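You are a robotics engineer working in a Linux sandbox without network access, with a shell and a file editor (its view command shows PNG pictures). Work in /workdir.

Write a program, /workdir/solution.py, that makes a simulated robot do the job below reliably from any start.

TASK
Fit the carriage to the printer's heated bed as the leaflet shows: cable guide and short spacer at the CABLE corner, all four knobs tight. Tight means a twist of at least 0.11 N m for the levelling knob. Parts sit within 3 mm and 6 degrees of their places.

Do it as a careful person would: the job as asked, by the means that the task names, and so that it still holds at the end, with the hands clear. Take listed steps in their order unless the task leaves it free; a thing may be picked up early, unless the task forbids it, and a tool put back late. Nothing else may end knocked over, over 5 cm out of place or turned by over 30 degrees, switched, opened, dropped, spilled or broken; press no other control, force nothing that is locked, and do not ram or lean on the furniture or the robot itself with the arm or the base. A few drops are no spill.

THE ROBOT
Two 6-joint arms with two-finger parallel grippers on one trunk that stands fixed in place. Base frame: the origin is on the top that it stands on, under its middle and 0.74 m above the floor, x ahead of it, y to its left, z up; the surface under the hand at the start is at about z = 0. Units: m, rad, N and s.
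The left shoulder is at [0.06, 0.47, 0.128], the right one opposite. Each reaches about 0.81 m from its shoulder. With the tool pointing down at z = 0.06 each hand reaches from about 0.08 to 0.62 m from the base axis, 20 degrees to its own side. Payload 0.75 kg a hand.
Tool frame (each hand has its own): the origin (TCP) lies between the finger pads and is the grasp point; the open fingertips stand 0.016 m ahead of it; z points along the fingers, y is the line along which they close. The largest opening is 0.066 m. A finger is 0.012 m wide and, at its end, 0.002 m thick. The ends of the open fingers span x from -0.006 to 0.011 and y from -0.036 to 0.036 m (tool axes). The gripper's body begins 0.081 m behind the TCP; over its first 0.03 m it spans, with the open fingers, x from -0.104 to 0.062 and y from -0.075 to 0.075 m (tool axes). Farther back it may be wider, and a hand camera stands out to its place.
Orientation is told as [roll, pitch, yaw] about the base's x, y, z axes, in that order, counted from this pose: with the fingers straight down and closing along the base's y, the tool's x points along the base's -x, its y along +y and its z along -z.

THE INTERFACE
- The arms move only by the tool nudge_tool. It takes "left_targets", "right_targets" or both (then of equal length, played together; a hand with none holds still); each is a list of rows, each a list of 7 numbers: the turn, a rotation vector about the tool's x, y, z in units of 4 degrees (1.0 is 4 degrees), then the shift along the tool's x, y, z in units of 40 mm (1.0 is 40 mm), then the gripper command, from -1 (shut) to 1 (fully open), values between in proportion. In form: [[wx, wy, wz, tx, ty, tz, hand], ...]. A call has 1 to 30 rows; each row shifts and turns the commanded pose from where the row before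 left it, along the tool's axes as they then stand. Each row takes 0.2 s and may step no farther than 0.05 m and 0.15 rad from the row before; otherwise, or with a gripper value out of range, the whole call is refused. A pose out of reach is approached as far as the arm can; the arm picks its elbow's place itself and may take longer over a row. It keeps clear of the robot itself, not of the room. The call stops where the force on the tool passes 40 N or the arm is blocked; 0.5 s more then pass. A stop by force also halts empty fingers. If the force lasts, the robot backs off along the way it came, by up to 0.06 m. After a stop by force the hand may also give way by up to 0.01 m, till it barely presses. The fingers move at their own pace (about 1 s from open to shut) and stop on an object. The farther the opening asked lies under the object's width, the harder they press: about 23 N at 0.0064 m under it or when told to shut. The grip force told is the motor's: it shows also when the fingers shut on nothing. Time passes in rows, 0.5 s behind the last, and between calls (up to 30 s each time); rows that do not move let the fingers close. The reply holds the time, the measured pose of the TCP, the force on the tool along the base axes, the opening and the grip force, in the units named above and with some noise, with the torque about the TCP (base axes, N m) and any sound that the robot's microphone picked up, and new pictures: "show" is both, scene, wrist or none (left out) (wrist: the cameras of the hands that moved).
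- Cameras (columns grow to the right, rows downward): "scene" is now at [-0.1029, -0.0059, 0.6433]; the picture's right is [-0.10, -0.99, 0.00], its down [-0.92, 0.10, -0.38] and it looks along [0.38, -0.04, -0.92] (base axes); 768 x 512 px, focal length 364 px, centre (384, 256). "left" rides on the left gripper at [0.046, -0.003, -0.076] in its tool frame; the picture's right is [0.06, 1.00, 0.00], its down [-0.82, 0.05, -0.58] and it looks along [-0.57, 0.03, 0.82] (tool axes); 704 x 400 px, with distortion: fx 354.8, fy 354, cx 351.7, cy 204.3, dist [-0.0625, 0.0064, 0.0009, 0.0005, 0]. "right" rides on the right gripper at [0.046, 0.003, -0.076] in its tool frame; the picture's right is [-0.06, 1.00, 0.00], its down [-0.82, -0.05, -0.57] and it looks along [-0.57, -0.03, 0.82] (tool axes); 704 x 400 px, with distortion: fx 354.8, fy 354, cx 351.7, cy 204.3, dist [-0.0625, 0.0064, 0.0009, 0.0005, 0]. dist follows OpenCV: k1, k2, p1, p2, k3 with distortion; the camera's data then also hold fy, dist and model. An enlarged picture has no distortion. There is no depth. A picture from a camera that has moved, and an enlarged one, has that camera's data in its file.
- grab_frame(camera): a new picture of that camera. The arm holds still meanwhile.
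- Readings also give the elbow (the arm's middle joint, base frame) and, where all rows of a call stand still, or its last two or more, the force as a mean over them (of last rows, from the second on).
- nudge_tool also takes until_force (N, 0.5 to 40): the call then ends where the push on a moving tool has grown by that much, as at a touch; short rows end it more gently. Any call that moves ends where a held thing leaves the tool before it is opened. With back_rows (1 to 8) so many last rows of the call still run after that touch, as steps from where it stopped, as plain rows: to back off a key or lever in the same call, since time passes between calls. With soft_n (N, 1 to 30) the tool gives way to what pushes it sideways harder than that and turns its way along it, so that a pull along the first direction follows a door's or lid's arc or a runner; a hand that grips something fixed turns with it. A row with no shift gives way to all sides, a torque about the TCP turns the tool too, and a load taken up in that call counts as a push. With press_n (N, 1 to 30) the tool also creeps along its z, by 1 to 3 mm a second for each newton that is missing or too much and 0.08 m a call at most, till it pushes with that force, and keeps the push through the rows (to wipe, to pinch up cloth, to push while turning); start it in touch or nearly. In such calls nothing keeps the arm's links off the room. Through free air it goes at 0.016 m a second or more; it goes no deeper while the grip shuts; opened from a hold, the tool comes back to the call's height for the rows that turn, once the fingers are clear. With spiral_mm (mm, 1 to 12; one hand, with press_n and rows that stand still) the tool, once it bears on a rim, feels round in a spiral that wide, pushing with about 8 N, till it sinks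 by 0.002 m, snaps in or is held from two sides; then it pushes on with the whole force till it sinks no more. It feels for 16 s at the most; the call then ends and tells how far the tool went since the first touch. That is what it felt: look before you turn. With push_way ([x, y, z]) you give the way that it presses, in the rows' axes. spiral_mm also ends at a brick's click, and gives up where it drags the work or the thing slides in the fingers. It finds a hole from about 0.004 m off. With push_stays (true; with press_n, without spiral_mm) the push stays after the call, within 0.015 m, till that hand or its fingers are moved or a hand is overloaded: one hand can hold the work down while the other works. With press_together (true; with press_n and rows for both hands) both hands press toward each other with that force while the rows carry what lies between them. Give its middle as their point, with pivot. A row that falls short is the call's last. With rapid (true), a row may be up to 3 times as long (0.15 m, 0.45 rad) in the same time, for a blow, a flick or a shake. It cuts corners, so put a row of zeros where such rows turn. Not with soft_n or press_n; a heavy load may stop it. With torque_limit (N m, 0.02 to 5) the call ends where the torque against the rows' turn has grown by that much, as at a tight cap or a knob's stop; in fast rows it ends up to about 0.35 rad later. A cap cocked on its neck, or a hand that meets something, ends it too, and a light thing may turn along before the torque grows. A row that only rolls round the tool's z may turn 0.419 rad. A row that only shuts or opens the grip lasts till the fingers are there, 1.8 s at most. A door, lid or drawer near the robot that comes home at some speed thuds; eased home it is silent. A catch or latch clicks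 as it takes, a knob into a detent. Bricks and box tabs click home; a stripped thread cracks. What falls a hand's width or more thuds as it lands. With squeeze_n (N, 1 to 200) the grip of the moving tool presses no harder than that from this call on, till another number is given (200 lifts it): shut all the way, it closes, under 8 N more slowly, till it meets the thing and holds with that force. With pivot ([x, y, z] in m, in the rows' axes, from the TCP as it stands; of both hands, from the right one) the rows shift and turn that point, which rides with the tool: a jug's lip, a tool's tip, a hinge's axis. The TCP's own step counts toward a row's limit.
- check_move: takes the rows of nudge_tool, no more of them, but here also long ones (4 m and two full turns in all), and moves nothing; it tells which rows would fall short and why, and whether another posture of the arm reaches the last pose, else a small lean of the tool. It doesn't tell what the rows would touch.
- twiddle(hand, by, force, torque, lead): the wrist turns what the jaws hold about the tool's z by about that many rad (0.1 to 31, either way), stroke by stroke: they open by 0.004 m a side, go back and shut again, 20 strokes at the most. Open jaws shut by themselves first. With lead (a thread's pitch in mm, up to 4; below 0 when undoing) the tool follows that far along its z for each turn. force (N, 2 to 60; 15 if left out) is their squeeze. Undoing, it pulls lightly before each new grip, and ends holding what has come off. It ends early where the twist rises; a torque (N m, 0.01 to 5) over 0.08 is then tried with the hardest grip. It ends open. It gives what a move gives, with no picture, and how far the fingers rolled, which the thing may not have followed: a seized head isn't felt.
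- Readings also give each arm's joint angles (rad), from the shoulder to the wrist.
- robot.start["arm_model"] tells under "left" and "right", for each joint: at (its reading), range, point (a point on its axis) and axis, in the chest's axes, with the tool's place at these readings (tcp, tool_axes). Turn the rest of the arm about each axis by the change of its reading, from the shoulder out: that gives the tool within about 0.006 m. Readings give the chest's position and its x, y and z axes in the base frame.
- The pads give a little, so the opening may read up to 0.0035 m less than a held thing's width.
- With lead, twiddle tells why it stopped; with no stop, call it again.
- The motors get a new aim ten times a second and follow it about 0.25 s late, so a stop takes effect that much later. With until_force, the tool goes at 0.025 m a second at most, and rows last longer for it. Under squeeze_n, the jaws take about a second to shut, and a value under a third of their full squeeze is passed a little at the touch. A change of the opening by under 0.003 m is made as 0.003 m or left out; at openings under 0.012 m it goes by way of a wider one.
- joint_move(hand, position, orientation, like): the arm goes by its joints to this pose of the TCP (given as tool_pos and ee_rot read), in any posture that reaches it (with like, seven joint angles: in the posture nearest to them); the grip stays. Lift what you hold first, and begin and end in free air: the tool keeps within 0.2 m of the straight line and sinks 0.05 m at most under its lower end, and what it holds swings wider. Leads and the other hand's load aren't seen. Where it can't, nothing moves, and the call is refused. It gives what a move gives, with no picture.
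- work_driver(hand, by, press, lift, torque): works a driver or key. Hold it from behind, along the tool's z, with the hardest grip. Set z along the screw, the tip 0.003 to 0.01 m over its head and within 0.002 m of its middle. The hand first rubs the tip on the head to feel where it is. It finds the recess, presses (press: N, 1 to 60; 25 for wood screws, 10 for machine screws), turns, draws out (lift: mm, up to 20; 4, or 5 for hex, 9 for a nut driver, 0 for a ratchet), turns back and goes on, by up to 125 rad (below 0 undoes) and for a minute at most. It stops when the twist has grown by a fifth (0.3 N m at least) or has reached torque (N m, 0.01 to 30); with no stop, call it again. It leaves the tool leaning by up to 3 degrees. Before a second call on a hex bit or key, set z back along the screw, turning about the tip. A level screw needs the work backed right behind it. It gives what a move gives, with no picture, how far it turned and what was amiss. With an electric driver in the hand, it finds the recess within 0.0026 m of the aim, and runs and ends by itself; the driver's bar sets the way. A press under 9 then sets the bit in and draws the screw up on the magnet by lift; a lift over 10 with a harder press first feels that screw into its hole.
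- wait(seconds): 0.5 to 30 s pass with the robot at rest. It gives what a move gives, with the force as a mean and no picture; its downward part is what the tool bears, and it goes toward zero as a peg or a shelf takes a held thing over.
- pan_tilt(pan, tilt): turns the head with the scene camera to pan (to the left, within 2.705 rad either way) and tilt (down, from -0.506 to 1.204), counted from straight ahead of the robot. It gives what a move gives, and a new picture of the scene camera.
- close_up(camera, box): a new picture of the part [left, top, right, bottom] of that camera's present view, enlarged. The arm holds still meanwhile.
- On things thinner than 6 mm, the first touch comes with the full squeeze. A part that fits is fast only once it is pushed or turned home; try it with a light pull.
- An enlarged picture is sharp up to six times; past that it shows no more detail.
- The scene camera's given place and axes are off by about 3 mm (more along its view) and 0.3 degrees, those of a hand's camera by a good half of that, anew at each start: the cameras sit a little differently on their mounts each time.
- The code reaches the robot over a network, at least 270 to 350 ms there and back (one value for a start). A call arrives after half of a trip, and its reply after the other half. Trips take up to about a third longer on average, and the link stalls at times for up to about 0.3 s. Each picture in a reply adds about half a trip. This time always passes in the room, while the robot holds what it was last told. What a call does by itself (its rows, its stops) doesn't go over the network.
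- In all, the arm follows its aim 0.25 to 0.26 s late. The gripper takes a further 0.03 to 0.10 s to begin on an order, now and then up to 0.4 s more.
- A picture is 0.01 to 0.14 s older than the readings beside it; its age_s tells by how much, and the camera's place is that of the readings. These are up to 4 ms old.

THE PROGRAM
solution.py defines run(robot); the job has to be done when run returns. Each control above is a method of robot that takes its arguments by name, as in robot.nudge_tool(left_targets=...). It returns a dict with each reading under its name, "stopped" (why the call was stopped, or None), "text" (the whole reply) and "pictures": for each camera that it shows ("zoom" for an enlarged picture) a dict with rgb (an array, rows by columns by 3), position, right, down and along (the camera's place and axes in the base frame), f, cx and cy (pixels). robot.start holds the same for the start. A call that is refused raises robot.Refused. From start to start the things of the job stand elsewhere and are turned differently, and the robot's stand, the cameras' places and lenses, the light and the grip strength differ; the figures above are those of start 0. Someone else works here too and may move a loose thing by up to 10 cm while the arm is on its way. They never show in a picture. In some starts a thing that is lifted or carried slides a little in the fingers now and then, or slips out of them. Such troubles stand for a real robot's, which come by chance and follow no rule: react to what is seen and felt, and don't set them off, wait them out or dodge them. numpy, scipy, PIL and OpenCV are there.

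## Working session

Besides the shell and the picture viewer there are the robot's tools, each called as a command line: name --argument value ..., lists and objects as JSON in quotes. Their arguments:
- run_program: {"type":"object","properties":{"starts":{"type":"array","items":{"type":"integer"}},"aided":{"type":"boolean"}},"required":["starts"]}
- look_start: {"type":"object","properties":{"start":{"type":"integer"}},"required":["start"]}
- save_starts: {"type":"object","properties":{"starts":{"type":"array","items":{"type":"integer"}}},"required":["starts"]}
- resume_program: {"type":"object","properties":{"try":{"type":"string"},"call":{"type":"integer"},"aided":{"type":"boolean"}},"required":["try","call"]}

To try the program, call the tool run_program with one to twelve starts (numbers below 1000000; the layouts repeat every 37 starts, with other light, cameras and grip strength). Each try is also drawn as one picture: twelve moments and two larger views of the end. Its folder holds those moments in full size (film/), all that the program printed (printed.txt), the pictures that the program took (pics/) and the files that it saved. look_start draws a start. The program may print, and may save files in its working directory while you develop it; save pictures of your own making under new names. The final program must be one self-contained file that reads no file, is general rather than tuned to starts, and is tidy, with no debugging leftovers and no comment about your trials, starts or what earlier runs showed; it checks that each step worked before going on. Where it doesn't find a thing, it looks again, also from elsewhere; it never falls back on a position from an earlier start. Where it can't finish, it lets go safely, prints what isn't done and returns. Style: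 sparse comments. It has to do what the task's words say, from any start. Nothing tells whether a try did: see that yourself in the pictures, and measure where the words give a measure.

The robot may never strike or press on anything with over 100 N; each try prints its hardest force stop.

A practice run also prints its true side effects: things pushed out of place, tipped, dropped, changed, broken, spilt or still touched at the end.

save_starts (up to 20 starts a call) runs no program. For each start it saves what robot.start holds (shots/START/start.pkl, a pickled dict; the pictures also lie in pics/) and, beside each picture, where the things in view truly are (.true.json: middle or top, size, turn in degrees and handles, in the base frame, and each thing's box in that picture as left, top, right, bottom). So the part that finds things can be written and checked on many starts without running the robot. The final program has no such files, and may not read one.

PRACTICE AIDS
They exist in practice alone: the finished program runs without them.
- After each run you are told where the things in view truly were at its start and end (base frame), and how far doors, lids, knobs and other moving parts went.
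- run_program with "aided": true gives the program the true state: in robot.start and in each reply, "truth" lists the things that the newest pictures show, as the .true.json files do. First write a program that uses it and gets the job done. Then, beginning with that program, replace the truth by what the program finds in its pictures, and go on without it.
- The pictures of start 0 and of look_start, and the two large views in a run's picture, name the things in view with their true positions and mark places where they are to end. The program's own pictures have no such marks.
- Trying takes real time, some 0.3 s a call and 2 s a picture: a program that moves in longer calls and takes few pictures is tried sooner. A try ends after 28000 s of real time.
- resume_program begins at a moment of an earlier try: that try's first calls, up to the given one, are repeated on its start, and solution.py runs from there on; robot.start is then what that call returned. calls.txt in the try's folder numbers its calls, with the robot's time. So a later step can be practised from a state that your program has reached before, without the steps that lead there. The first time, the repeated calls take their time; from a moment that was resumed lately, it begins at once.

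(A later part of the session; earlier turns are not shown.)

```bash
cd /workdir && cat src/g_job.py
```

```text
# ---------------------------------------------------------------- the job

STEPS = ([(GUIDE, SCREWS[0] + EZ * BED_TOP), (SHORT, SCREWS[0] + EZ * 0.008)]
         + [(LONG, screw + EZ * BED_TOP) for screw in SCREWS[1:]] + [(CARRIAGE, EZ * 0.022)]
         + [(KNOB, SCREWS[k] + EZ * 0.031) for k in (0, 2, 3, 1)])
LEEWAY = {GUIDE: 0.0035, SHORT: 0.012, LONG: 0.012, CARRIAGE: 0.0035, KNOB: 0.0025}  # how far above its place a part may be let go
SHAKES = 0.01, 0.015, 0.015
KNOB_SEAT = 0.026
RUN_DOWN = 38  # rad from the tip of a screw to the seat
TIGHT = 0.21  # N m as read; the wrist's own friction takes up to 0.06 of it
TILES = [(0.22, 0.28), (0.04, 0.27), (0.25, 0.0), (0.25, -0.27), (0.4, 0.35), (0.2, 0.5), (0.03, -0.1)]
LOOKOUTS = [(0.22, 0.25, 0), (0.22, 0.2, 1.6), (0.25, 0.05, 0), (0.3, 0.42, -1.2), (0.2, 0.2, 2.8)]  # x, y and yaw inward
RELAYS = [(0, 0), (0.04, 0), (-0.04, 0), (0, 0.04), (0, -0.04), (0.073, 0), (-0.073, 0), (0.01, 0.078), (0, -0.078)]
TABLE_RELAYS = [np.array([x, y, 0]) for x in (0.15, 0.19, 0.23) for y in (-0.05, 0, 0.05)]
EASY_REACH, FULL_REACH = 0.56, 0.572
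LEANS, STEEPEST = (0, 0.3, -0.3, 0.55, -0.55), 0.62


def grips(kind, leans):
    """Ways to hold a part, as its pose in the tool's axes."""
    tip = np.array([0.003, 0, TIP])
    for yaw in (np.pi / 2, -np.pi / 2) if kind.period else np.arange(18) * np.pi / 9:
        for lean in leans:
            R = turn(EY * lean) @ DOWN @ turn(EZ * yaw)
            yield pose(tip - R @ kind.grip, R)


def side_grips(kind, T):
    """Ways to hold a part that has fallen over; the more the hand leans over one of its ends, the better it can stand it up."""
    level = unit(np.cross(EZ, T[:3, 2]))
    for y in level, -level:
        for lean in STEEPEST * np.array([1, -1, 0.7, -0.7, 0]):
            R = np.c_[np.cross(y, -EZ), y, -EZ] @ turn(EY * lean)
            yield inv(pose(kind.middle(T) - R @ [0.003, 0, TIP - 0.003], R)) @ T


def standoff(kind, held):
    """The shift along the tool's z that brings the fingertips clear of the part."""
    near = at(held, kind.shape.hull)
    return near[abs(near[:, 0]) < 0.023, 2].min() - TIP - 0.006


def lean_of(held):
    return angle(held[:3, 2], -EZ)


def seats(kind, place):
    """The poses in which a part may sit at a place."""
    step = kind.period or np.pi / 12
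    return [pose(place, turn(EZ * yaw)) for yaw in np.arange(0, 2 * np.pi - 0.01, step)]


def clamped(kind, held):
    """The pose that a part takes when the fingers close on it."""
    if kind in SPACERS and held[2, 2] > 0:
        held = held @ pose(2 * kind.shape.middle, turn(EX * np.pi))
    R = held[:3, :3]
    across = R[:, 0] * np.sign(R[1, 0]) if kind.period else unit(EY - R[:, 2] * R[1, 2])
    R = swing(across, EY) @ R
    return pose(at(held, kind.grip) * [1, 0, 1] - R @ kind.grip, R)


def tipped(kind, held, seat):
    """The seat, tipped as far as it takes for the hand not to lean too steeply; let go, the part rights itself."""
    T = seat @ pose(axes=turn(unit(np.cross(held[2, :3], -EZ)) * max(lean_of(held) - STEEPEST, 0)))
    return above(T, kind.bottom(seat) - kind.bottom(T))


def probe(misses):
    """How far off a screw's middle to aim after so many misses."""
    return turn(EZ * 2.4 * misses) @ EX * (0, 0, 1.2, 1.2, 1.2, 1.2, 1.2, 0, 2, 2, 2, 2, 2)[misses % 13] * MM


def cheapest(options):
    return min(options, key=itemgetter(0))


class Job:
    def __init__(self, robot):
        self.robot, self.room = robot, Room()
        self.arms = [Arm(robot, side, self.room) for side in ("left", "right")]
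        self.scene = self.bed = None
        self.fitted = []  # kind and pose in the bed's axes
        self.loose = []  # kind and pose in the base frame
        self.missed = []  # the same for each attempt at taking a part that failed
        self.astray = None  # the seat at which the last part was let go but not seen
        self.misses, self.mishaps, self.chance = 0, 0, np.random.default_rng(0)
        self.slack = False  # whether the last knob is still to be tightened
        self.turned = 0  # and how far it has been turned

    def on_bed(self, bed):
        return [(kind, bed @ T) for kind, T in self.fitted]

    def distance(self, arm, place):
        return arm.distance(self.bed @ pose(place))

    def take_turn(self, arm):
        for other in self.arms:
            if other is not arm:
                other.park()

    # ---- finding things

    def overview(self):
        for arm in self.arms:
            arm.park()
        self.scene = View(self.robot.pan_tilt(pan=0.0, tilt=1.15)["pictures"]["scene"])

    def zoom(self, place, span):
        point = at(inv(self.scene.pose), [*place[:2], 0])
        return View(close_up(self.robot, "scene", self.scene, point, span)["pictures"]["zoom"])

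    def find_bed(self):
        _, rough = seek(table_map(self.scene, cool, BED_TOP), BED.corners, None, np.radians(np.arange(0, 90, 3)), 70)
        view = self.zoom(rough[:3, 3], 230)
        guesses = [rough @ pose(axes=turn(EZ * k * np.pi / 2)) for k in range(4)]
        if self.fitted:
            guesses = [max(guesses, key=lambda T: T[:3, 0] @ self.bed[:3, 0])]
        fits = [fit_bed(view, T, 0.012, (0.006, 0.02), T[:3, 3], self.fitted) for T in inv(view.pose) @ guesses]
        T, agreed = max(fits, key=lambda fit: fit[1].sum())
        note(f"bed {twist_of(view.pose @ T)} {agreed}", 1)  #D
        if agreed[:2].sum() < 0.9 or agreed.sum() < (1.7 if self.fitted else 2.4):
            raise Trouble("the bed is not seen")
        self.bed = pose([*view.ground(view.pixel(at(T, EZ * BED_TOP)), BED_TOP)[:2], 0], turn(EZ * heading(view.pose @ T)))

    def views(self, kind):
        """Ever more pictures of the table, first from the head and then from the hands."""
        self.overview()
        yield self.zoom(seek_carriage(self.scene)[:2, 3], 230) if kind is CARRIAGE else self.zoom(TILES[0], 330)
        yield self.zoom(self.bed[:2, 3], 230)
        for place in TILES[1:]:
            yield self.zoom(place, 330)
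        for arm in self.arms:
            self.take_turn(arm)
            for x, y, yaw in LOOKOUTS:
                with suppress(Trouble):
                    arm.travel(pose((x, y * arm.outward, 0.18), turn(-EZ * yaw * arm.outward) @ DOWN), 0.12)
                    yield arm.look()

    def vacant(self, kind, place):
        """Whether a new part of this kind could lie there."""
        foot = place[None] * [1, 1, 0]
        if self.room.leaflet_gap(foot) < 0 or self.room.post_gap(foot) < 0.02:
            return False
        if abs(place[1]) > 0.6 or min(arm.distance(pose(place)) for arm in self.arms) > 0.66:
            return False
        if kind is SHORT and any(k is CARRIAGE and k.shape.distance(at(inv(levelled(T)), foot + EZ * T[2, 3])) < 0.003
                                 for k, T in self.loose):
            return False
        return all(norm((place - kind.middle(T))[:2]) > 0.02 for k, T in self.loose + self.on_bed(self.bed) if k is kind)

    def find_parts(self, view, kind, keen=False):
        """Notes the parts of a kind that the picture surely shows; returns the other finds with their merits."""
        finds = []
        for guesses in sightings(view, kind, self.bed if keen else None):
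            place = kind.middle(guesses[0])
            if self.vacant(kind, place):
                T, merit = identify(view, kind, guesses)
                note(f"{kind.name} at {place} {merit:.2f}", 1)  #D
                if merit > 0.55:
                    finds.append((merit, at_height(view, kind, T, place[2])))
        finds.sort(key=lambda find: -find[0])
        for merit, T in finds[:1 if kind is CARRIAGE else None]:
            if merit > kind.sure and self.vacant(kind, kind.middle(T)):
                self.loose.append((kind, T))
        return finds

    def take_stock(self):
        self.loose, wanted = [], [kind for kind, _ in STEPS[len(self.fitted):]]
        if CARRIAGE in wanted:
            self.find_parts(self.zoom(seek_carriage(self.scene)[:2, 3], 230), CARRIAGE)
        for view in self.zoom(self.bed[:2, 3], 230), self.zoom(TILES[0], 330):
            for kind in GUIDE, SHORT, LONG, KNOB:
                if kind in wanted:
                    self.find_parts(view, kind)

    def failures(self, kind, T):
        return sum(k is kind and norm((k.middle(T) - k.middle(other))[:2]) < 0.015 for k, other in self.missed)

    def find(self, kind):
        """Where a loose part of this kind lies: one left at its screw, a sure one that has not failed twice, or the likeliest."""
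        if self.astray is not None and self.failures(kind, self.bed @ self.astray) <= self.mishaps // 3:
            return self.bed @ self.astray
        views = self.views(kind)
        finds = [(1, T) for k, T in self.loose if k is kind]
        while not (sure := [T for k, T in self.loose if k is kind and self.failures(k, T) < 2]):
            view = next(views, None)
            if view is None:
                break
            finds += self.find_parts(view, kind, keen=True)
        if not sure and not finds:
            raise Trouble(f"no {kind.name} is seen")
        found = max([(1, T) for T in sure] or finds, key=lambda find: find[0] - 0.15 * self.failures(kind, find[1]))[1]
        self.loose = [(k, T) for k, T in self.loose if T is not found]
        return found

    # ---- looking closely

    def calibrate(self, arm):
        """Finds where the camera sits on the hand, and the bias of the arm's joints from views of the bed."""
        for other in self.arms:
            other.park()
        arm.mount, agreed = fit_mount(View(self.robot.grab_frame(camera=arm.side)["pictures"][arm.side]), arm.mount)
        note(f"mount {agreed:.2f} {arm.mount[:3, 3]}", 1)  #D
        outward = unit((self.bed[:3, 3] - arm.shoulder) * [1, 1, 0])
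        samples, looks = np.random.default_rng(0).normal(size=(300, 6)) * SLACK, []

        def errors(x):
            bed = nudged(self.bed, [*x[6:8], 0, 0, 0, x[8]])
            misses = [twist_of(inv(bed @ tool) @ arm.chain(q + x[:6])[0]) / np.repeat([0.001, 0.004], 3) for q, tool in looks]
            return np.r_[np.ravel(misses), x[:6] / SLACK, x[6:] / [0.004, 0.004, 0.01]]

        for spin, height in [(0, 0.14), (1.4, 0.11), (-1.4, 0.11), (0.6, 0.16), (-0.6, 0.16), (0, 0.1)]:
            facing = turn(EZ * spin) @ outward
            place = self.bed[:3, 3] - 0.055 * facing + EZ * height
            place -= outward * max(0, arm.distance(pose(place)) - 0.52)
            arm.travel(pose(place, turn(EZ * np.arctan2(facing[1], facing[0])) @ DOWN), 0.11)
            view = arm.look()
            guesses = [inv(arm.tool(arm.q + off * (0.3 if looks else 1)) @ arm.mount) @ self.bed for off in samples]
            guesses.sort(key=lambda T: -rim_contrast(view, T))
            T, agreed = max((fit_bed(view, T, 0.015, (0.01, 0.06), at(inv(arm.mount), -0.03 * EZ)) for T in guesses[:4]),
                            key=lambda fit: fit[1].sum())
            note_view(view, "cal", bed=T)  #D
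            if min(agreed[:3]) > 0.65:
                looks.append((arm.q, inv(arm.mount @ T)))
                found = least_squares(errors, np.r_[arm.bias, 0, 0, 0])
                note(f"cal {arm.side} {np.array(agreed)} bias {np.degrees(found.x[:6])} bed {found.x[6:] * 1e3} cost {found.cost:.1f}", 1)  #D
                if found.cost > 80:
                    break
                arm.bias = found.x[:6]
            if len(looks) == 3:
                arm.calibrated = True
                return
        arm.bias = np.zeros(6)
        raise Trouble(f"the {arm.side} hand does not see the bed where the head saw it")

    def sight_bed(self, arm, afresh=False):
        """Brings the pose of the bed up to date, if the picture bears it out; returns how well it is seen."""
        view = arm.look()
        if arm.kind:
            view.hide(inv(arm.mount) @ arm.held, arm.kind.shape)
        near = at(inv(self.bed), arm.tool()[:3, 3]) * [1, 1, 0]
        level = levelled(self.bed, near)
        guess = inv(view.pose) @ above(level, -level[2, 3]) if afresh else inv(view.pose) @ self.bed
        height = (0.0002,) * (arm.kind is KNOB and not afresh)  # a knob hides too much to judge the height by
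        fits = [fit_bed(view, guess, reach, (reach * 0.7, 0.004 if height else 0.012, *height), at(guess, near), self.fitted)
                for reach in ((0.003, 0.007, 0.014) if afresh else (0.002,))]
        T, agreed = max(fits, key=lambda fit: fit[1] @ [1, 1, 0.5, 0.5, 3])
        seen = agreed[4] > 0.62 or max(agreed[:2]) > 0.6 and (min(agreed[:2]) > 0.48 if afresh else agreed[2] + agreed[4] > 0.55)
        note(f"   sight bed {afresh:d} {seen:d} {agreed} moved {(at(inv(self.bed) @ view.pose @ T, near) - near) * 1e3} {np.degrees(turn_of((inv(self.bed) @ view.pose @ T)[:3, :3]))}", 1)  #D
        note_view(view, "bed", bed=T)  #D
        if seen:
            self.bed = view.pose @ T
        return seen * max(min(agreed[:2]), agreed[4] - 0.3)

    def locate_bed(self, arm, hover):
        """Finds the bed afresh from near a pose of the held part, where the part does not hide what matters."""
        step, best = 0.065 if arm.kind is CARRIAGE else 0.02, 0
        for ahead, rise in [(step, 0.03), (step, 0.06), (-0.03, 0.04), (-0.09, 0.03), (0.04, 0.04), (0, 0.1)]:
            tool = self.bed @ hover @ inv(arm.held)
            tool = arm.nearest(pose(EZ * rise - tool[:3, 0] * [1, 1, 0] * ahead) @ tool)
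            if best < 0.4 and arm.reaches(tool):
                arm.travel(tool)
                arm.settle(tool, EZ * TIP, 0, tries=1)
                self.sight_held(arm)
                best = max(best, self.sight_bed(arm, afresh=True))
        if not best:
            raise Trouble("the bed is not where it was")

    def sight_held(self, arm):
        """Brings the pose of the part in the fingers up to date."""
        arm.check_load()
        kind = arm.kind
        view = arm.look(at(arm.held, kind.face.middle), 140 + 9000 * kind.shape.radius)
        T, agreed = fit_part(view, kind, inv(arm.mount) @ arm.held, 0.0015, (0.002, 0.015), tinted=False)
        if agreed < 0.6:
            others = [fit_part(view, kind, inv(arm.mount) @ pose((x, 0, z)) @ arm.held, 0.004, (0.005, 0.15), tinted)
                      for x in (-0.003, 0.003) for z in (0, 0.004) for tinted in (True, False)]
            T, agreed = max(others + [(T, agreed + 0.1)], key=lambda fit: fit[1])
        note(f"   sight held {agreed:.2f} moved {(arm.mount @ T - arm.held)[:3, 3] * 1e3} {np.degrees(turn_of((arm.mount @ T @ inv(arm.held))[:3, :3]))} width {arm.width}", 1)  #D
        note_view(view, "held", part=(kind, T))  #D
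        if agreed < 0.4:
            raise Trouble(f"the {kind.name} has shifted in the fingers")
        arm.held = arm.mount @ T

    def spot(self, arm, kind, T, doubt):
        """The pose of a part that lies within doubt of T, as the hand sees it."""
        middle = kind.middle(T)
        view = arm.look(at(inv(arm.tool()), middle), 200 + 6000 * (kind.shape.radius + doubt))
< truncated lines 291-366 >
...rt: its cost, the hold, the arm and whether it then goes straight to its place."""
        near = [arm for arm in arms if kind.period or arm is taker or self.distance(arm, place) < EASY_REACH]
        ways = [(np.inf, None, None, False)] + [(*self.best_grip(arm, kind, T, place), True) for arm in near]
        if kind is GUIDE:
            patience += min(self.best_seat(taker, kind, held, place)[0] + 6 * lean_of(held) for held in grips(kind, LEANS))
        if cheapest(ways)[0] > patience and kind is not CARRIAGE:
            ways += [(cost + patience, held, arm, False) for cost, held, arm in (self.best_grip(arm, kind, T) for arm in arms)]
        if cheapest(ways)[0] == np.inf:
            raise Trouble(f"the {kind.name} is out of reach")
        return cheapest(ways)

    # ---- moving things

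    def inspect(self, arm, kind, T, held, doubt):
        """Takes a first look at a part from the hand that is to hold it."""
        self.take_turn(arm)
        aside = self.chance.uniform(-0.005, 0.005, 3) * min(self.mishaps, 3)
        arm.travel(arm.nearest(T @ inv(held) @ pose(aside + [0.012, 0, standoff(kind, held) - 0.03])))
        arm.grip(FULL_OPENING)
        return self.spot(arm, kind, T, doubt)

    def embrace(self, arm, kind, T, held):
        """Brings the open fingers round a part; returns its pose."""
        clear = standoff(kind, held)
        arm.travel(arm.nearest(T @ inv(held) @ pose((0, 0, clear - 0.012))), 0.06)
        arm.grip(kind.width + 0.018)
        for _ in range(4):
            arm.settle(T @ inv(held) @ pose((0, 0, clear)), EZ * TIP, 0.0012)
            T, before = self.spot(arm, kind, T, 0.003), T
            if norm(kind.middle(T) - kind.middle(before)) > 0.008 or angle(T[:3, 2], before[:3, 2]) > 0.25:
                raise Trouble(f"the {kind.name} does not keep still")
            miss = at(inv(arm.tool()) @ T, kind.grip) - at(held, kind.grip)
            note(f"   pick miss {miss * 1e3}", 1)  #D
            if abs(miss[0]) < 0.0014 and abs(miss[1]) < 0.0025:
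                break
        if norm(miss[:2]) > 0.006 or arm.slide(arm.tool()[:3, 2] * miss[2], 0.004) > 0.0055:
            raise Trouble(f"the fingers don't get round the {kind.name}")
        return T

    def pick(self, arm, kind, T, held):
        T = self.embrace(arm, kind, T, held)
        arm.grip(0)
        arm.kind, arm.held, arm.source = kind, clamped(kind, inv(arm.tool()) @ T), (arm.tool(), kind.bottom(T))
        note(f"   gripped {arm.width} held {at(arm.held, kind.grip) * 1e3} tilt {np.degrees(tilt(arm.held @ pose(axes=DOWN))):.1f}", 1)  #D
        arm.check_load()
        arm.shift(EZ * 0.03)
        self.sight_held(arm)

    def let_go(self, arm, play):
        arm.grip(arm.kind.width + play)
        arm.kind = arm.held = None
        arm.shift(EZ * (0.074 - arm.tool()[2, 3]), 0.004)
        arm.grip(FULL_OPENING)

    def set_down(self, arm, T):
        """Sets the held part down at T."""
        arm.travel(arm.nearest(above(T, 0.03) @ inv(arm.held)))
        arm.check_load()
        arm.settle(above(T, 0.008) @ inv(arm.held), arm.held[:3, 3], 0.002)
        arm.slide(-EZ * ((arm.tool() @ arm.held)[2, 3] - T[2, 3] + 0.002), 0.002)
        self.let_go(arm, 0.016)

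    def put_back(self, arm):
        tool, level = arm.source
        self.set_down(arm, above(tool @ arm.held, max(level - arm.kind.bottom(tool @ arm.held), 0)))

    def rest(self, arm, taker, place):
        """A free spot on or by the bed for the held part, from which the taker can bring it to its place."""
        kind, options = arm.kind, [(np.inf, None)]
        things = [(FITTINGS, np.eye(4))] + [(k.shape, T) for k, T in self.fitted + [(k, inv(self.bed) @ T) for k, T in self.loose]]
        spots = [np.array([x, y, BED_TOP]) for x, y in RELAYS]
        spots += [spot for spot in at(inv(self.bed), TABLE_RELAYS) if abs(spot).max() > 0.14 and bare(self.scene, at(self.bed, spot))]
        for spot in spots * (kind is not CARRIAGE):
            cost, seat = self.best_seat(arm, kind, arm.held, spot - EZ * kind.shape.hull[:, 2].min())
            if (cost < np.inf and arm.reaches(self.bed @ above(tipped(kind, arm.held, seat), 0.05) @ inv(arm.held))
                    and all(shape.distance(at(inv(T) @ seat, kind.shape.hull)).min() > 0.003 for shape, T in things)):
                options.append((cost + self.best_grip(taker, kind, self.bed @ seat, place)[0], seat))
        note(f"  rest {cheapest(options)[0]:.2f} of {len(spots)} {None if cheapest(options)[1] is None else cheapest(options)[1][:3, 3]}", 1)  #D
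        return cheapest(options)[1]

    def relay(self, arm, taker, place):
        """Sets the held part down where the taker can get it; returns its pose."""
        seat = self.rest(arm, taker, place)
        if seat is None:
            self.put_back(arm)
            raise Trouble("there is no room to hand a part over")
        if abs(seat[:2, 3]).max() < 0.1:
            self.locate_bed(arm, above(tipped(arm.kind, arm.held, seat), 0.04))
        self.set_down(arm, self.bed @ tipped(arm.kind, arm.held, seat))
        return self.bed @ seat

    def line_up(self, arm, hover, tolerance):
        """Brings the held part to a pose in the bed's axes; returns what is left of the way."""
        twist = 0.02 / (1 + 30 * arm.kind.shape.radius) if arm.kind.period else 0.1
        self.locate_bed(arm, hover)
        arm.travel(above(self.bed @ hover, 0.006) @ inv(arm.held), 0)
        for _ in range(4):
            arm.settle(self.bed @ hover @ inv(arm.held), arm.held[:3, 3], tolerance, twist)
            self.sight_held(arm)
            self.sight_bed(arm)
            miss = twist_of(inv(hover) @ inv(self.bed) @ arm.tool() @ arm.held)
            note(f"   line up {_} miss {miss[:3] * 1e3} {np.degrees(miss[3:])}", 1)  #D
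            if norm(miss[:2]) < tolerance * 1.3 and abs(miss[5]) < twist * 1.3:
                break
        return miss

    def insert(self, arm, place):
        """Lowers the held part onto its screw, or the carriage onto all four, and lets go of it."""
        kind, drop, upright = arm.kind, SCREW_TIP + 0.005 - place[2], arm.held[:3, 2]
        for _ in range(7):
            cost, seat = self.best_seat(arm, kind, arm.held, place)
            if cost == np.inf:
                raise Trouble(f"the {kind.name} can't be fitted as it is held")
            miss = self.line_up(arm, pose(EZ * drop + probe(self.misses)) @ seat, 0.0007)
            top = arm.tool()[2, 3]
            short = arm.slide(-self.bed[:3, 2] * (drop + miss[2]), 0.0025, SHAKES)
            note(f"  entry {kind.name} short {short * 1e3:.1f} at {twist_of(inv(seat) @ inv(self.bed) @ arm.tool() @ arm.held) * 1e3}", 1)  #D
            if short < LEEWAY[kind]:
                break
            self.misses += 1
            arm.shift(EZ * (top - arm.tool()[2, 3] + 0.008))
            self.sight_held(arm)
            if angle(arm.held[:3, 2], upright) > 0.2:
                raise Trouble(f"the {kind.name} has tipped in the fingers")
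        else:
            raise Trouble(f"the {kind.name} does not go on")
        self.let_go(arm, 0.008)
        self.fitted.append((kind, seat))
        self.slack, self.turned, self.misses, self.astray = kind is KNOB, 0, 0, None
        if not self.sits(arm):
            self.fitted.pop()
            self.slack, self.astray = False, seat
            raise Trouble(f"the {kind.name} does not sit in its place")

    def fit(self, taker, kind, place):
        T, doubt = self.find(kind), 0.02
        for patience in 3, 6, 50:
            self.missed.append((kind, T))
            _, held, arm, _ = self.plan(self.arms, taker, kind, T, place, patience)
            T = self.inspect(arm, kind, T, held, doubt)
            _, held, arm, direct = self.plan([arm], taker, kind, T, place, patience)
            note(f" {kind.name} by {arm.side} cost {_:.2f} lean {lean_of(held):.2f} direct {direct}", 1)  #D
            self.pick(arm, kind, T, held)
            self.missed.pop()
            if direct and lean_of(arm.held) < STEEPEST + 0.1:
                return self.insert(arm, place)
            T, doubt = self.relay(arm, taker, place), 0.01
        raise Trouble(f"the {kind.name} can't be brought to its place")

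    def draw_near(self, taker, place):
        """Slides the bed by its carriage until a place on it is in easy reach of the taker."""
        inward = (taker.shoulder - at(self.bed, place)) * [1, 1, 0]
        way = unit(unit(inward) - EX) * min(norm(inward) - EASY_REACH + 0.006, 0.035)
        T = dict(self.on_bed(self.bed))[CARRIAGE]
        _, held, arm = cheapest(self.best_grip(arm, CARRIAGE, T) for arm in self.arms)
        self.embrace(arm, CARRIAGE, self.inspect(arm, CARRIAGE, T, held, 0.01), held)
        arm.grip(0)
        arm.shift(way, 0.002)
        arm.grip(CARRIAGE.width + 0.016)
        arm.shift(EZ * 0.045, 0.004)
        arm.grip(FULL_OPENING)
        self.survey()
        if self.distance(taker, place) > FULL_REACH:
            raise Trouble("the bed is still too far away")

    # ---- tightening

    def snug(self, arm, last):
        """Turns the gripped knob on in small steps; True once it keeps taking the full twist."""
        twists = [0, 0]
        while (last - arm.aim[5]) * arm.clockwise > 0.05 and (len(twists) < 5 or max(twists[-2:]) > 0.08):
            arm.roll(arm.aim[5] + 0.05 * arm.clockwise, rests=3)
            twists.append(arm.twist())
            note(f"    snug q6 {arm.q[5] * arm.clockwise:.3f} lead {(arm.aim - arm.q)[5] * arm.clockwise * 1e3:.0f} twist {twists[-1]:.3f} idle 0 F {arm.force}", 1)  #D
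            if np.mean(twists[-3:]) > TIGHT or len(twists) > 13 and np.mean(twists[-6:]) > TIGHT - 0.03:
                return True
        return False

    def turn_knob(self, arm, T, held, first, last):
        """Turns the knob between the open fingers stroke by stroke; False if it strays from them before it is tight."""
        for _ in range(int(1.4 * RUN_DOWN / abs(last - first)) + 1):
            arm.roll(first, rests=3)
            T = self.spot(arm, KNOB, T, 0.003)
            miss = at(inv(arm.tool()) @ T, KNOB.grip) - at(held, KNOB.grip)
            note(f"    stroke miss {miss * 1e3} turned {self.turned:.1f}", 1)  #D
            if not -0.002 < miss[0] < 0.004 or abs(miss[1]) > 0.004:
                return False
            if not -0.0025 < miss[2] < 0.003:
                arm.slide(arm.tool()[:3, 2] * miss[2], 0.002)
            arm.grip(0)
            if arm.width < KNOB.width - 0.005:
                raise Trouble("the knob is not in the fingers")
            arm.play([arm.aim] * 3)
            tight = not arm.roll(last, 0.2, torque_limit=0.09) and self.snug(arm, last)
            self.turned += abs(arm.q[5] - first)
            note(f"    rolled to {arm.q[5] * arm.clockwise:.2f} turned {self.turned:.1f} twist {arm.twist():.3f} w {arm.width} F {arm.force}", 1)  #D
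            arm.grip(KNOB.width + 0.012)
            if tight:
                return True
        return False

    def tighten(self, arm):
        seat = self.fitted[-1][1]
        held, T = pose(EZ * TIP - DOWN @ KNOB.grip, DOWN), levelled(self.bed @ seat)
        postures = (arm.solve(T @ yaw @ inv(held)) for yaw in seats(KNOB, (0, 0, 0)))
        q = next((q for q in postures if q is not None), None)
        first, last = (0, 0) if q is None else arm.stroke(q)
        if abs(last - first) < 0.7:
            raise Trouble("there is no room to turn the knob")
        T = T @ pose(axes=turn(EZ * (heading(arm.tool(np.r_[q[:5], first]) @ held) - heading(T))))
        note(f"tighten {arm.side} stroke {first:.1f} {last:.1f}", 1)  #D
        tight = False
        for _ in range(5):
            T = self.embrace(arm, KNOB, self.inspect(arm, KNOB, T, held, 0.008), held)
            tight, before = self.turn_knob(arm, T, held, first, last), tight
            arm.shift(EZ * 0.04, 0.004)
            arm.sync()
            if tight and (before or self.turned > 0.87 * RUN_DOWN):
                arm.grip(FULL_OPENING)
                self.fitted[-1], self.slack = (KNOB, above(seat, KNOB_SEAT - seat[2, 3])), False
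                return
        raise Trouble("the knob does not get tight")

    # ---- the whole

    def survey(self):
        """Empties the hands and looks afresh at where things are."""
        for arm in self.arms:
            if not arm.kind and not arm.opening:
                arm.grip(min(arm.width + 0.012, FULL_OPENING))
            arm.sync()
        self.overview()
        self.room.leaflet = seek_leaflet(self.scene)
        self.find_bed()
        self.take_stock()
        for arm in self.arms:
            if arm.kind:
                kind, seat = arm.kind, self.rest(arm, arm, None)
                if seat is None:
                    self.put_back(arm)
                else:
                    self.set_down(arm, self.bed @ tipped(kind, arm.held, seat))
                    self.loose.insert(0, (kind, self.bed @ seat))

    def advance(self):
        """Takes the next step."""
        for arm in self.arms[::-1]:
            if not arm.calibrated:
                return self.calibrate(arm)
        kind, place = STEPS[len(self.fitted) - self.slack]
        taker = min(self.arms, key=lambda arm: self.distance(arm, place))
        if kind is KNOB and self.distance(taker, place) > FULL_REACH:
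            self.draw_near(taker, place)
        elif self.slack:
            self.tighten(taker)
        else:
            self.fit(taker, kind, place)

    def work(self):
        unsure = self.bed is None
        while self.mishaps < 12 and self.undone():
            try:
                if unsure:
                    self.survey()
                self.advance()
                self.mishaps, unsure = 0, False
                save_state(self, f"{len(self.fitted)} {self.slack}")  #D
            except (Trouble, ValueError, cv2.error, self.robot.Refused) as trouble:
                note(f"TROUBLE {trouble}" + ("" if isinstance(trouble, Trouble) else traceback.format_exc()[-600:]), 1)  #D
                print(f"[{DEV['t']:.0f}]", end=" ")  #D
                print(f"Looking again: {trouble}.")
                self.mishaps, unsure = self.mishaps + 1, True

    def undone(self):
        return ["tighten the last knob fitted"] * self.slack + [f"fit a {kind.name}" for kind, _ in STEPS[len(self.fitted):]]

    def withdraw(self):
        for arm in self.arms:
            try:
                if arm.kind:
                    self.put_back(arm)
                arm.grip(max(arm.opening, min(arm.width + 0.012, FULL_OPENING)))
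                arm.park()
            except (Trouble, self.robot.Refused) as trouble:
                print(f"The {arm.side} hand is not parked: {trouble}.")


def run(robot):
    job = Job(robot)
    job.work()
    job.withdraw()
    print("Not done: " + ", ".join(job.undone()) + "." if job.undone() else "The carriage is fitted and all four knobs are tight.")
```

```bash
cd /workdir && sed -n 286,370p src/g_job.py
```

```text
    def spot(self, arm, kind, T, doubt):
        """The pose of a part that lies within doubt of T, as the hand sees it."""
        middle = kind.middle(T)
        view = arm.look(at(inv(arm.tool()), middle), 200 + 6000 * (kind.shape.radius + doubt))
        found, merit = fit_part(view, kind, inv(view.pose) @ T, 0.003, (0.004, 0.1), tinted=False)
        found = view.pose @ found
        if doubt > 0.005 or merit < 0.6:
            places = [middle] + [place for place in blobs(view, kind) if norm(place - middle) < 0.03 and kind is not CARRIAGE]
            if kind is SHORT:
                places.append(kind.middle(scan(view, kind, T, 0.025)[0]))
            merit = 0
            for ways in [T[:3, :3]], attitudes(kind) * (kind is not CARRIAGE), fallen(kind):
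                if merit < 0.9:
                    guesses = [guess for place in places for guess in lying_at(kind, place, ways)]
                    found, merit = max((found, merit), identify(view, kind, guesses), key=itemgetter(1))
            if merit < 0.62:
                note_view(view, f"lost{merit:.2f}")  #D
                raise Trouble(f"the {kind.name} is not where it was seen")
        if not kind.period:
            found = pose(found[:3, 3], swing(T[:3, 2], found[:3, 2]) @ T[:3, :3])
        note(f"   spot {kind.name} {merit:.2f} {found[:3, 3] * 1e3} tilt {np.degrees(tilt(found)):.1f} moved {(kind.middle(found) - middle) * 1e3}", 1)  #D
        if tilt(found) < (0.2 if kind in SPACERS else 0.05) and kind is not GUIDE:
            level = inv(view.pose) @ levelled(found, kind.face.middle)
            found = view.pose @ fit_part(view, kind, level, 0.001, (0.004, 0.3 if kind.period else 0.003), tinted=False)[0]
            found = levelled(found, kind.face.middle)
        note_view(view, "spot", part=(kind, inv(view.pose) @ found))  #D
        return found

    def sits(self, arm):
        """Whether the last part is seen on its seat, from where the hand is or from farther off."""
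        kind, seat = self.fitted[-1]
        for way in (0, 0, 0), (0.01, 0, -0.025), (-0.035, 0, 0):
            if any(way):
                arm.travel(arm.nearest(arm.tool() @ pose(way)))
            self.sight_bed(arm, afresh=True)
            view = arm.look(kind.middle(inv(arm.tool()) @ self.bed @ seat), 200 + 6000 * kind.shape.radius)
            T, agreed = fit_part(view, kind, inv(view.pose) @ self.bed @ seat, 0.003, (0.004, 0.03), tinted=False)
            off = twist_of(inv(self.bed @ seat) @ view.pose @ T)
            note(f"placed {kind.name} {agreed:.2f} off {off[:3] * 1e3} {np.degrees(off[3:])}", 1)  #D
            note_view(view, "placed", part=(kind, T))  #D
            if agreed > 0.52 and norm(off[:2]) < 0.004 and -0.005 < off[2] < 0.007 and (not kind.period or abs(off[5]) < 0.09):
                return True
        return False

    # ---- choosing how to hold things

    def strain(self, arm, tool, opening, others):
        """What speaks against a pose of the hand; infinite where it won't do. After mishaps, chance varies the choice."""
        q = arm.solve(tool)
        gap = -1 if q is None else min(arm.gap(q), at(tool, HAND)[:, 2].min() - 0.015)
        if gap < 0.006:
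            return np.inf
        points = at(tool, fingers(opening))
        things = [(kind.shape, T) for kind, T in others + self.on_bed(self.bed)] + [(FITTINGS, self.bed)]
        room = min(shape.distance(at(inv(T), points)).min() for shape, T in things)
        return (max(0, 0.03 - gap) * 100 + max(0, 0.008 - room) * 300 + max(0, 0.011 - points[:, 2].min()) * 100
                + max(0, abs(q[5]) - 2.5) * 3 + abs(q[5]) * 0.05 + max(0, 0.85 - q[2]) ** 2 * 55 + max(0, 0.5 - q[4]) * 15
                + 0.4 * (self.mishaps + min(self.misses, 6) / 2) * self.chance.random())

    def best_seat(self, arm, kind, held, place):
        def cost(seat):
            diagonal = abs(unit(place * [1, 1, 0]) @ (seat @ inv(held))[:3, 0])
            return self.strain(arm, self.bed @ tipped(kind, held, seat) @ inv(held), kind.width + 0.008, []) + 1 - diagonal

        return cheapest((cost(seat), seat) for seat in seats(kind, place))

    def best_grip(self, arm, kind, T, place=None):
        """The best way to take a part, if place is given one in which it can also be fitted there."""
        def cost(held):
            strain = self.strain(arm, T @ inv(held), kind.width + 0.018, self.loose) + 6 * lean_of(held)
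            return strain + self.best_seat(arm, kind, held, place)[0] if kind.period and place is not None else strain

        if tilt(T) > 1:
            return cheapest((self.strain(arm, T @ inv(held), kind.width + 0.018, self.loose) + 6 - 10 * abs(held[2, 2]), held, arm)
                            for held in side_grips(kind, T))
        leans = (0,) if kind is KNOB and place is not None else LEANS
        return cheapest((cost(held), held, arm) for held in grips(kind, leans))

    def plan(self, arms, taker, kind, T, place, patience):
        """The best way to take a part: its cost, the hold, the arm and whether it then goes straight to its place."""
        near = [arm for arm in arms if kind.period or arm is taker or self.distance(arm, place) < EASY_REACH]
        ways = [(np.inf, None, None, False)] + [(*self.best_grip(arm, kind, T, place), True) for arm in near]
        if kind is GUIDE:
            patience += min(self.best_seat(taker, kind, held, place)[0] + 6 * lean_of(held) for held in grips(kind, LEANS))
```

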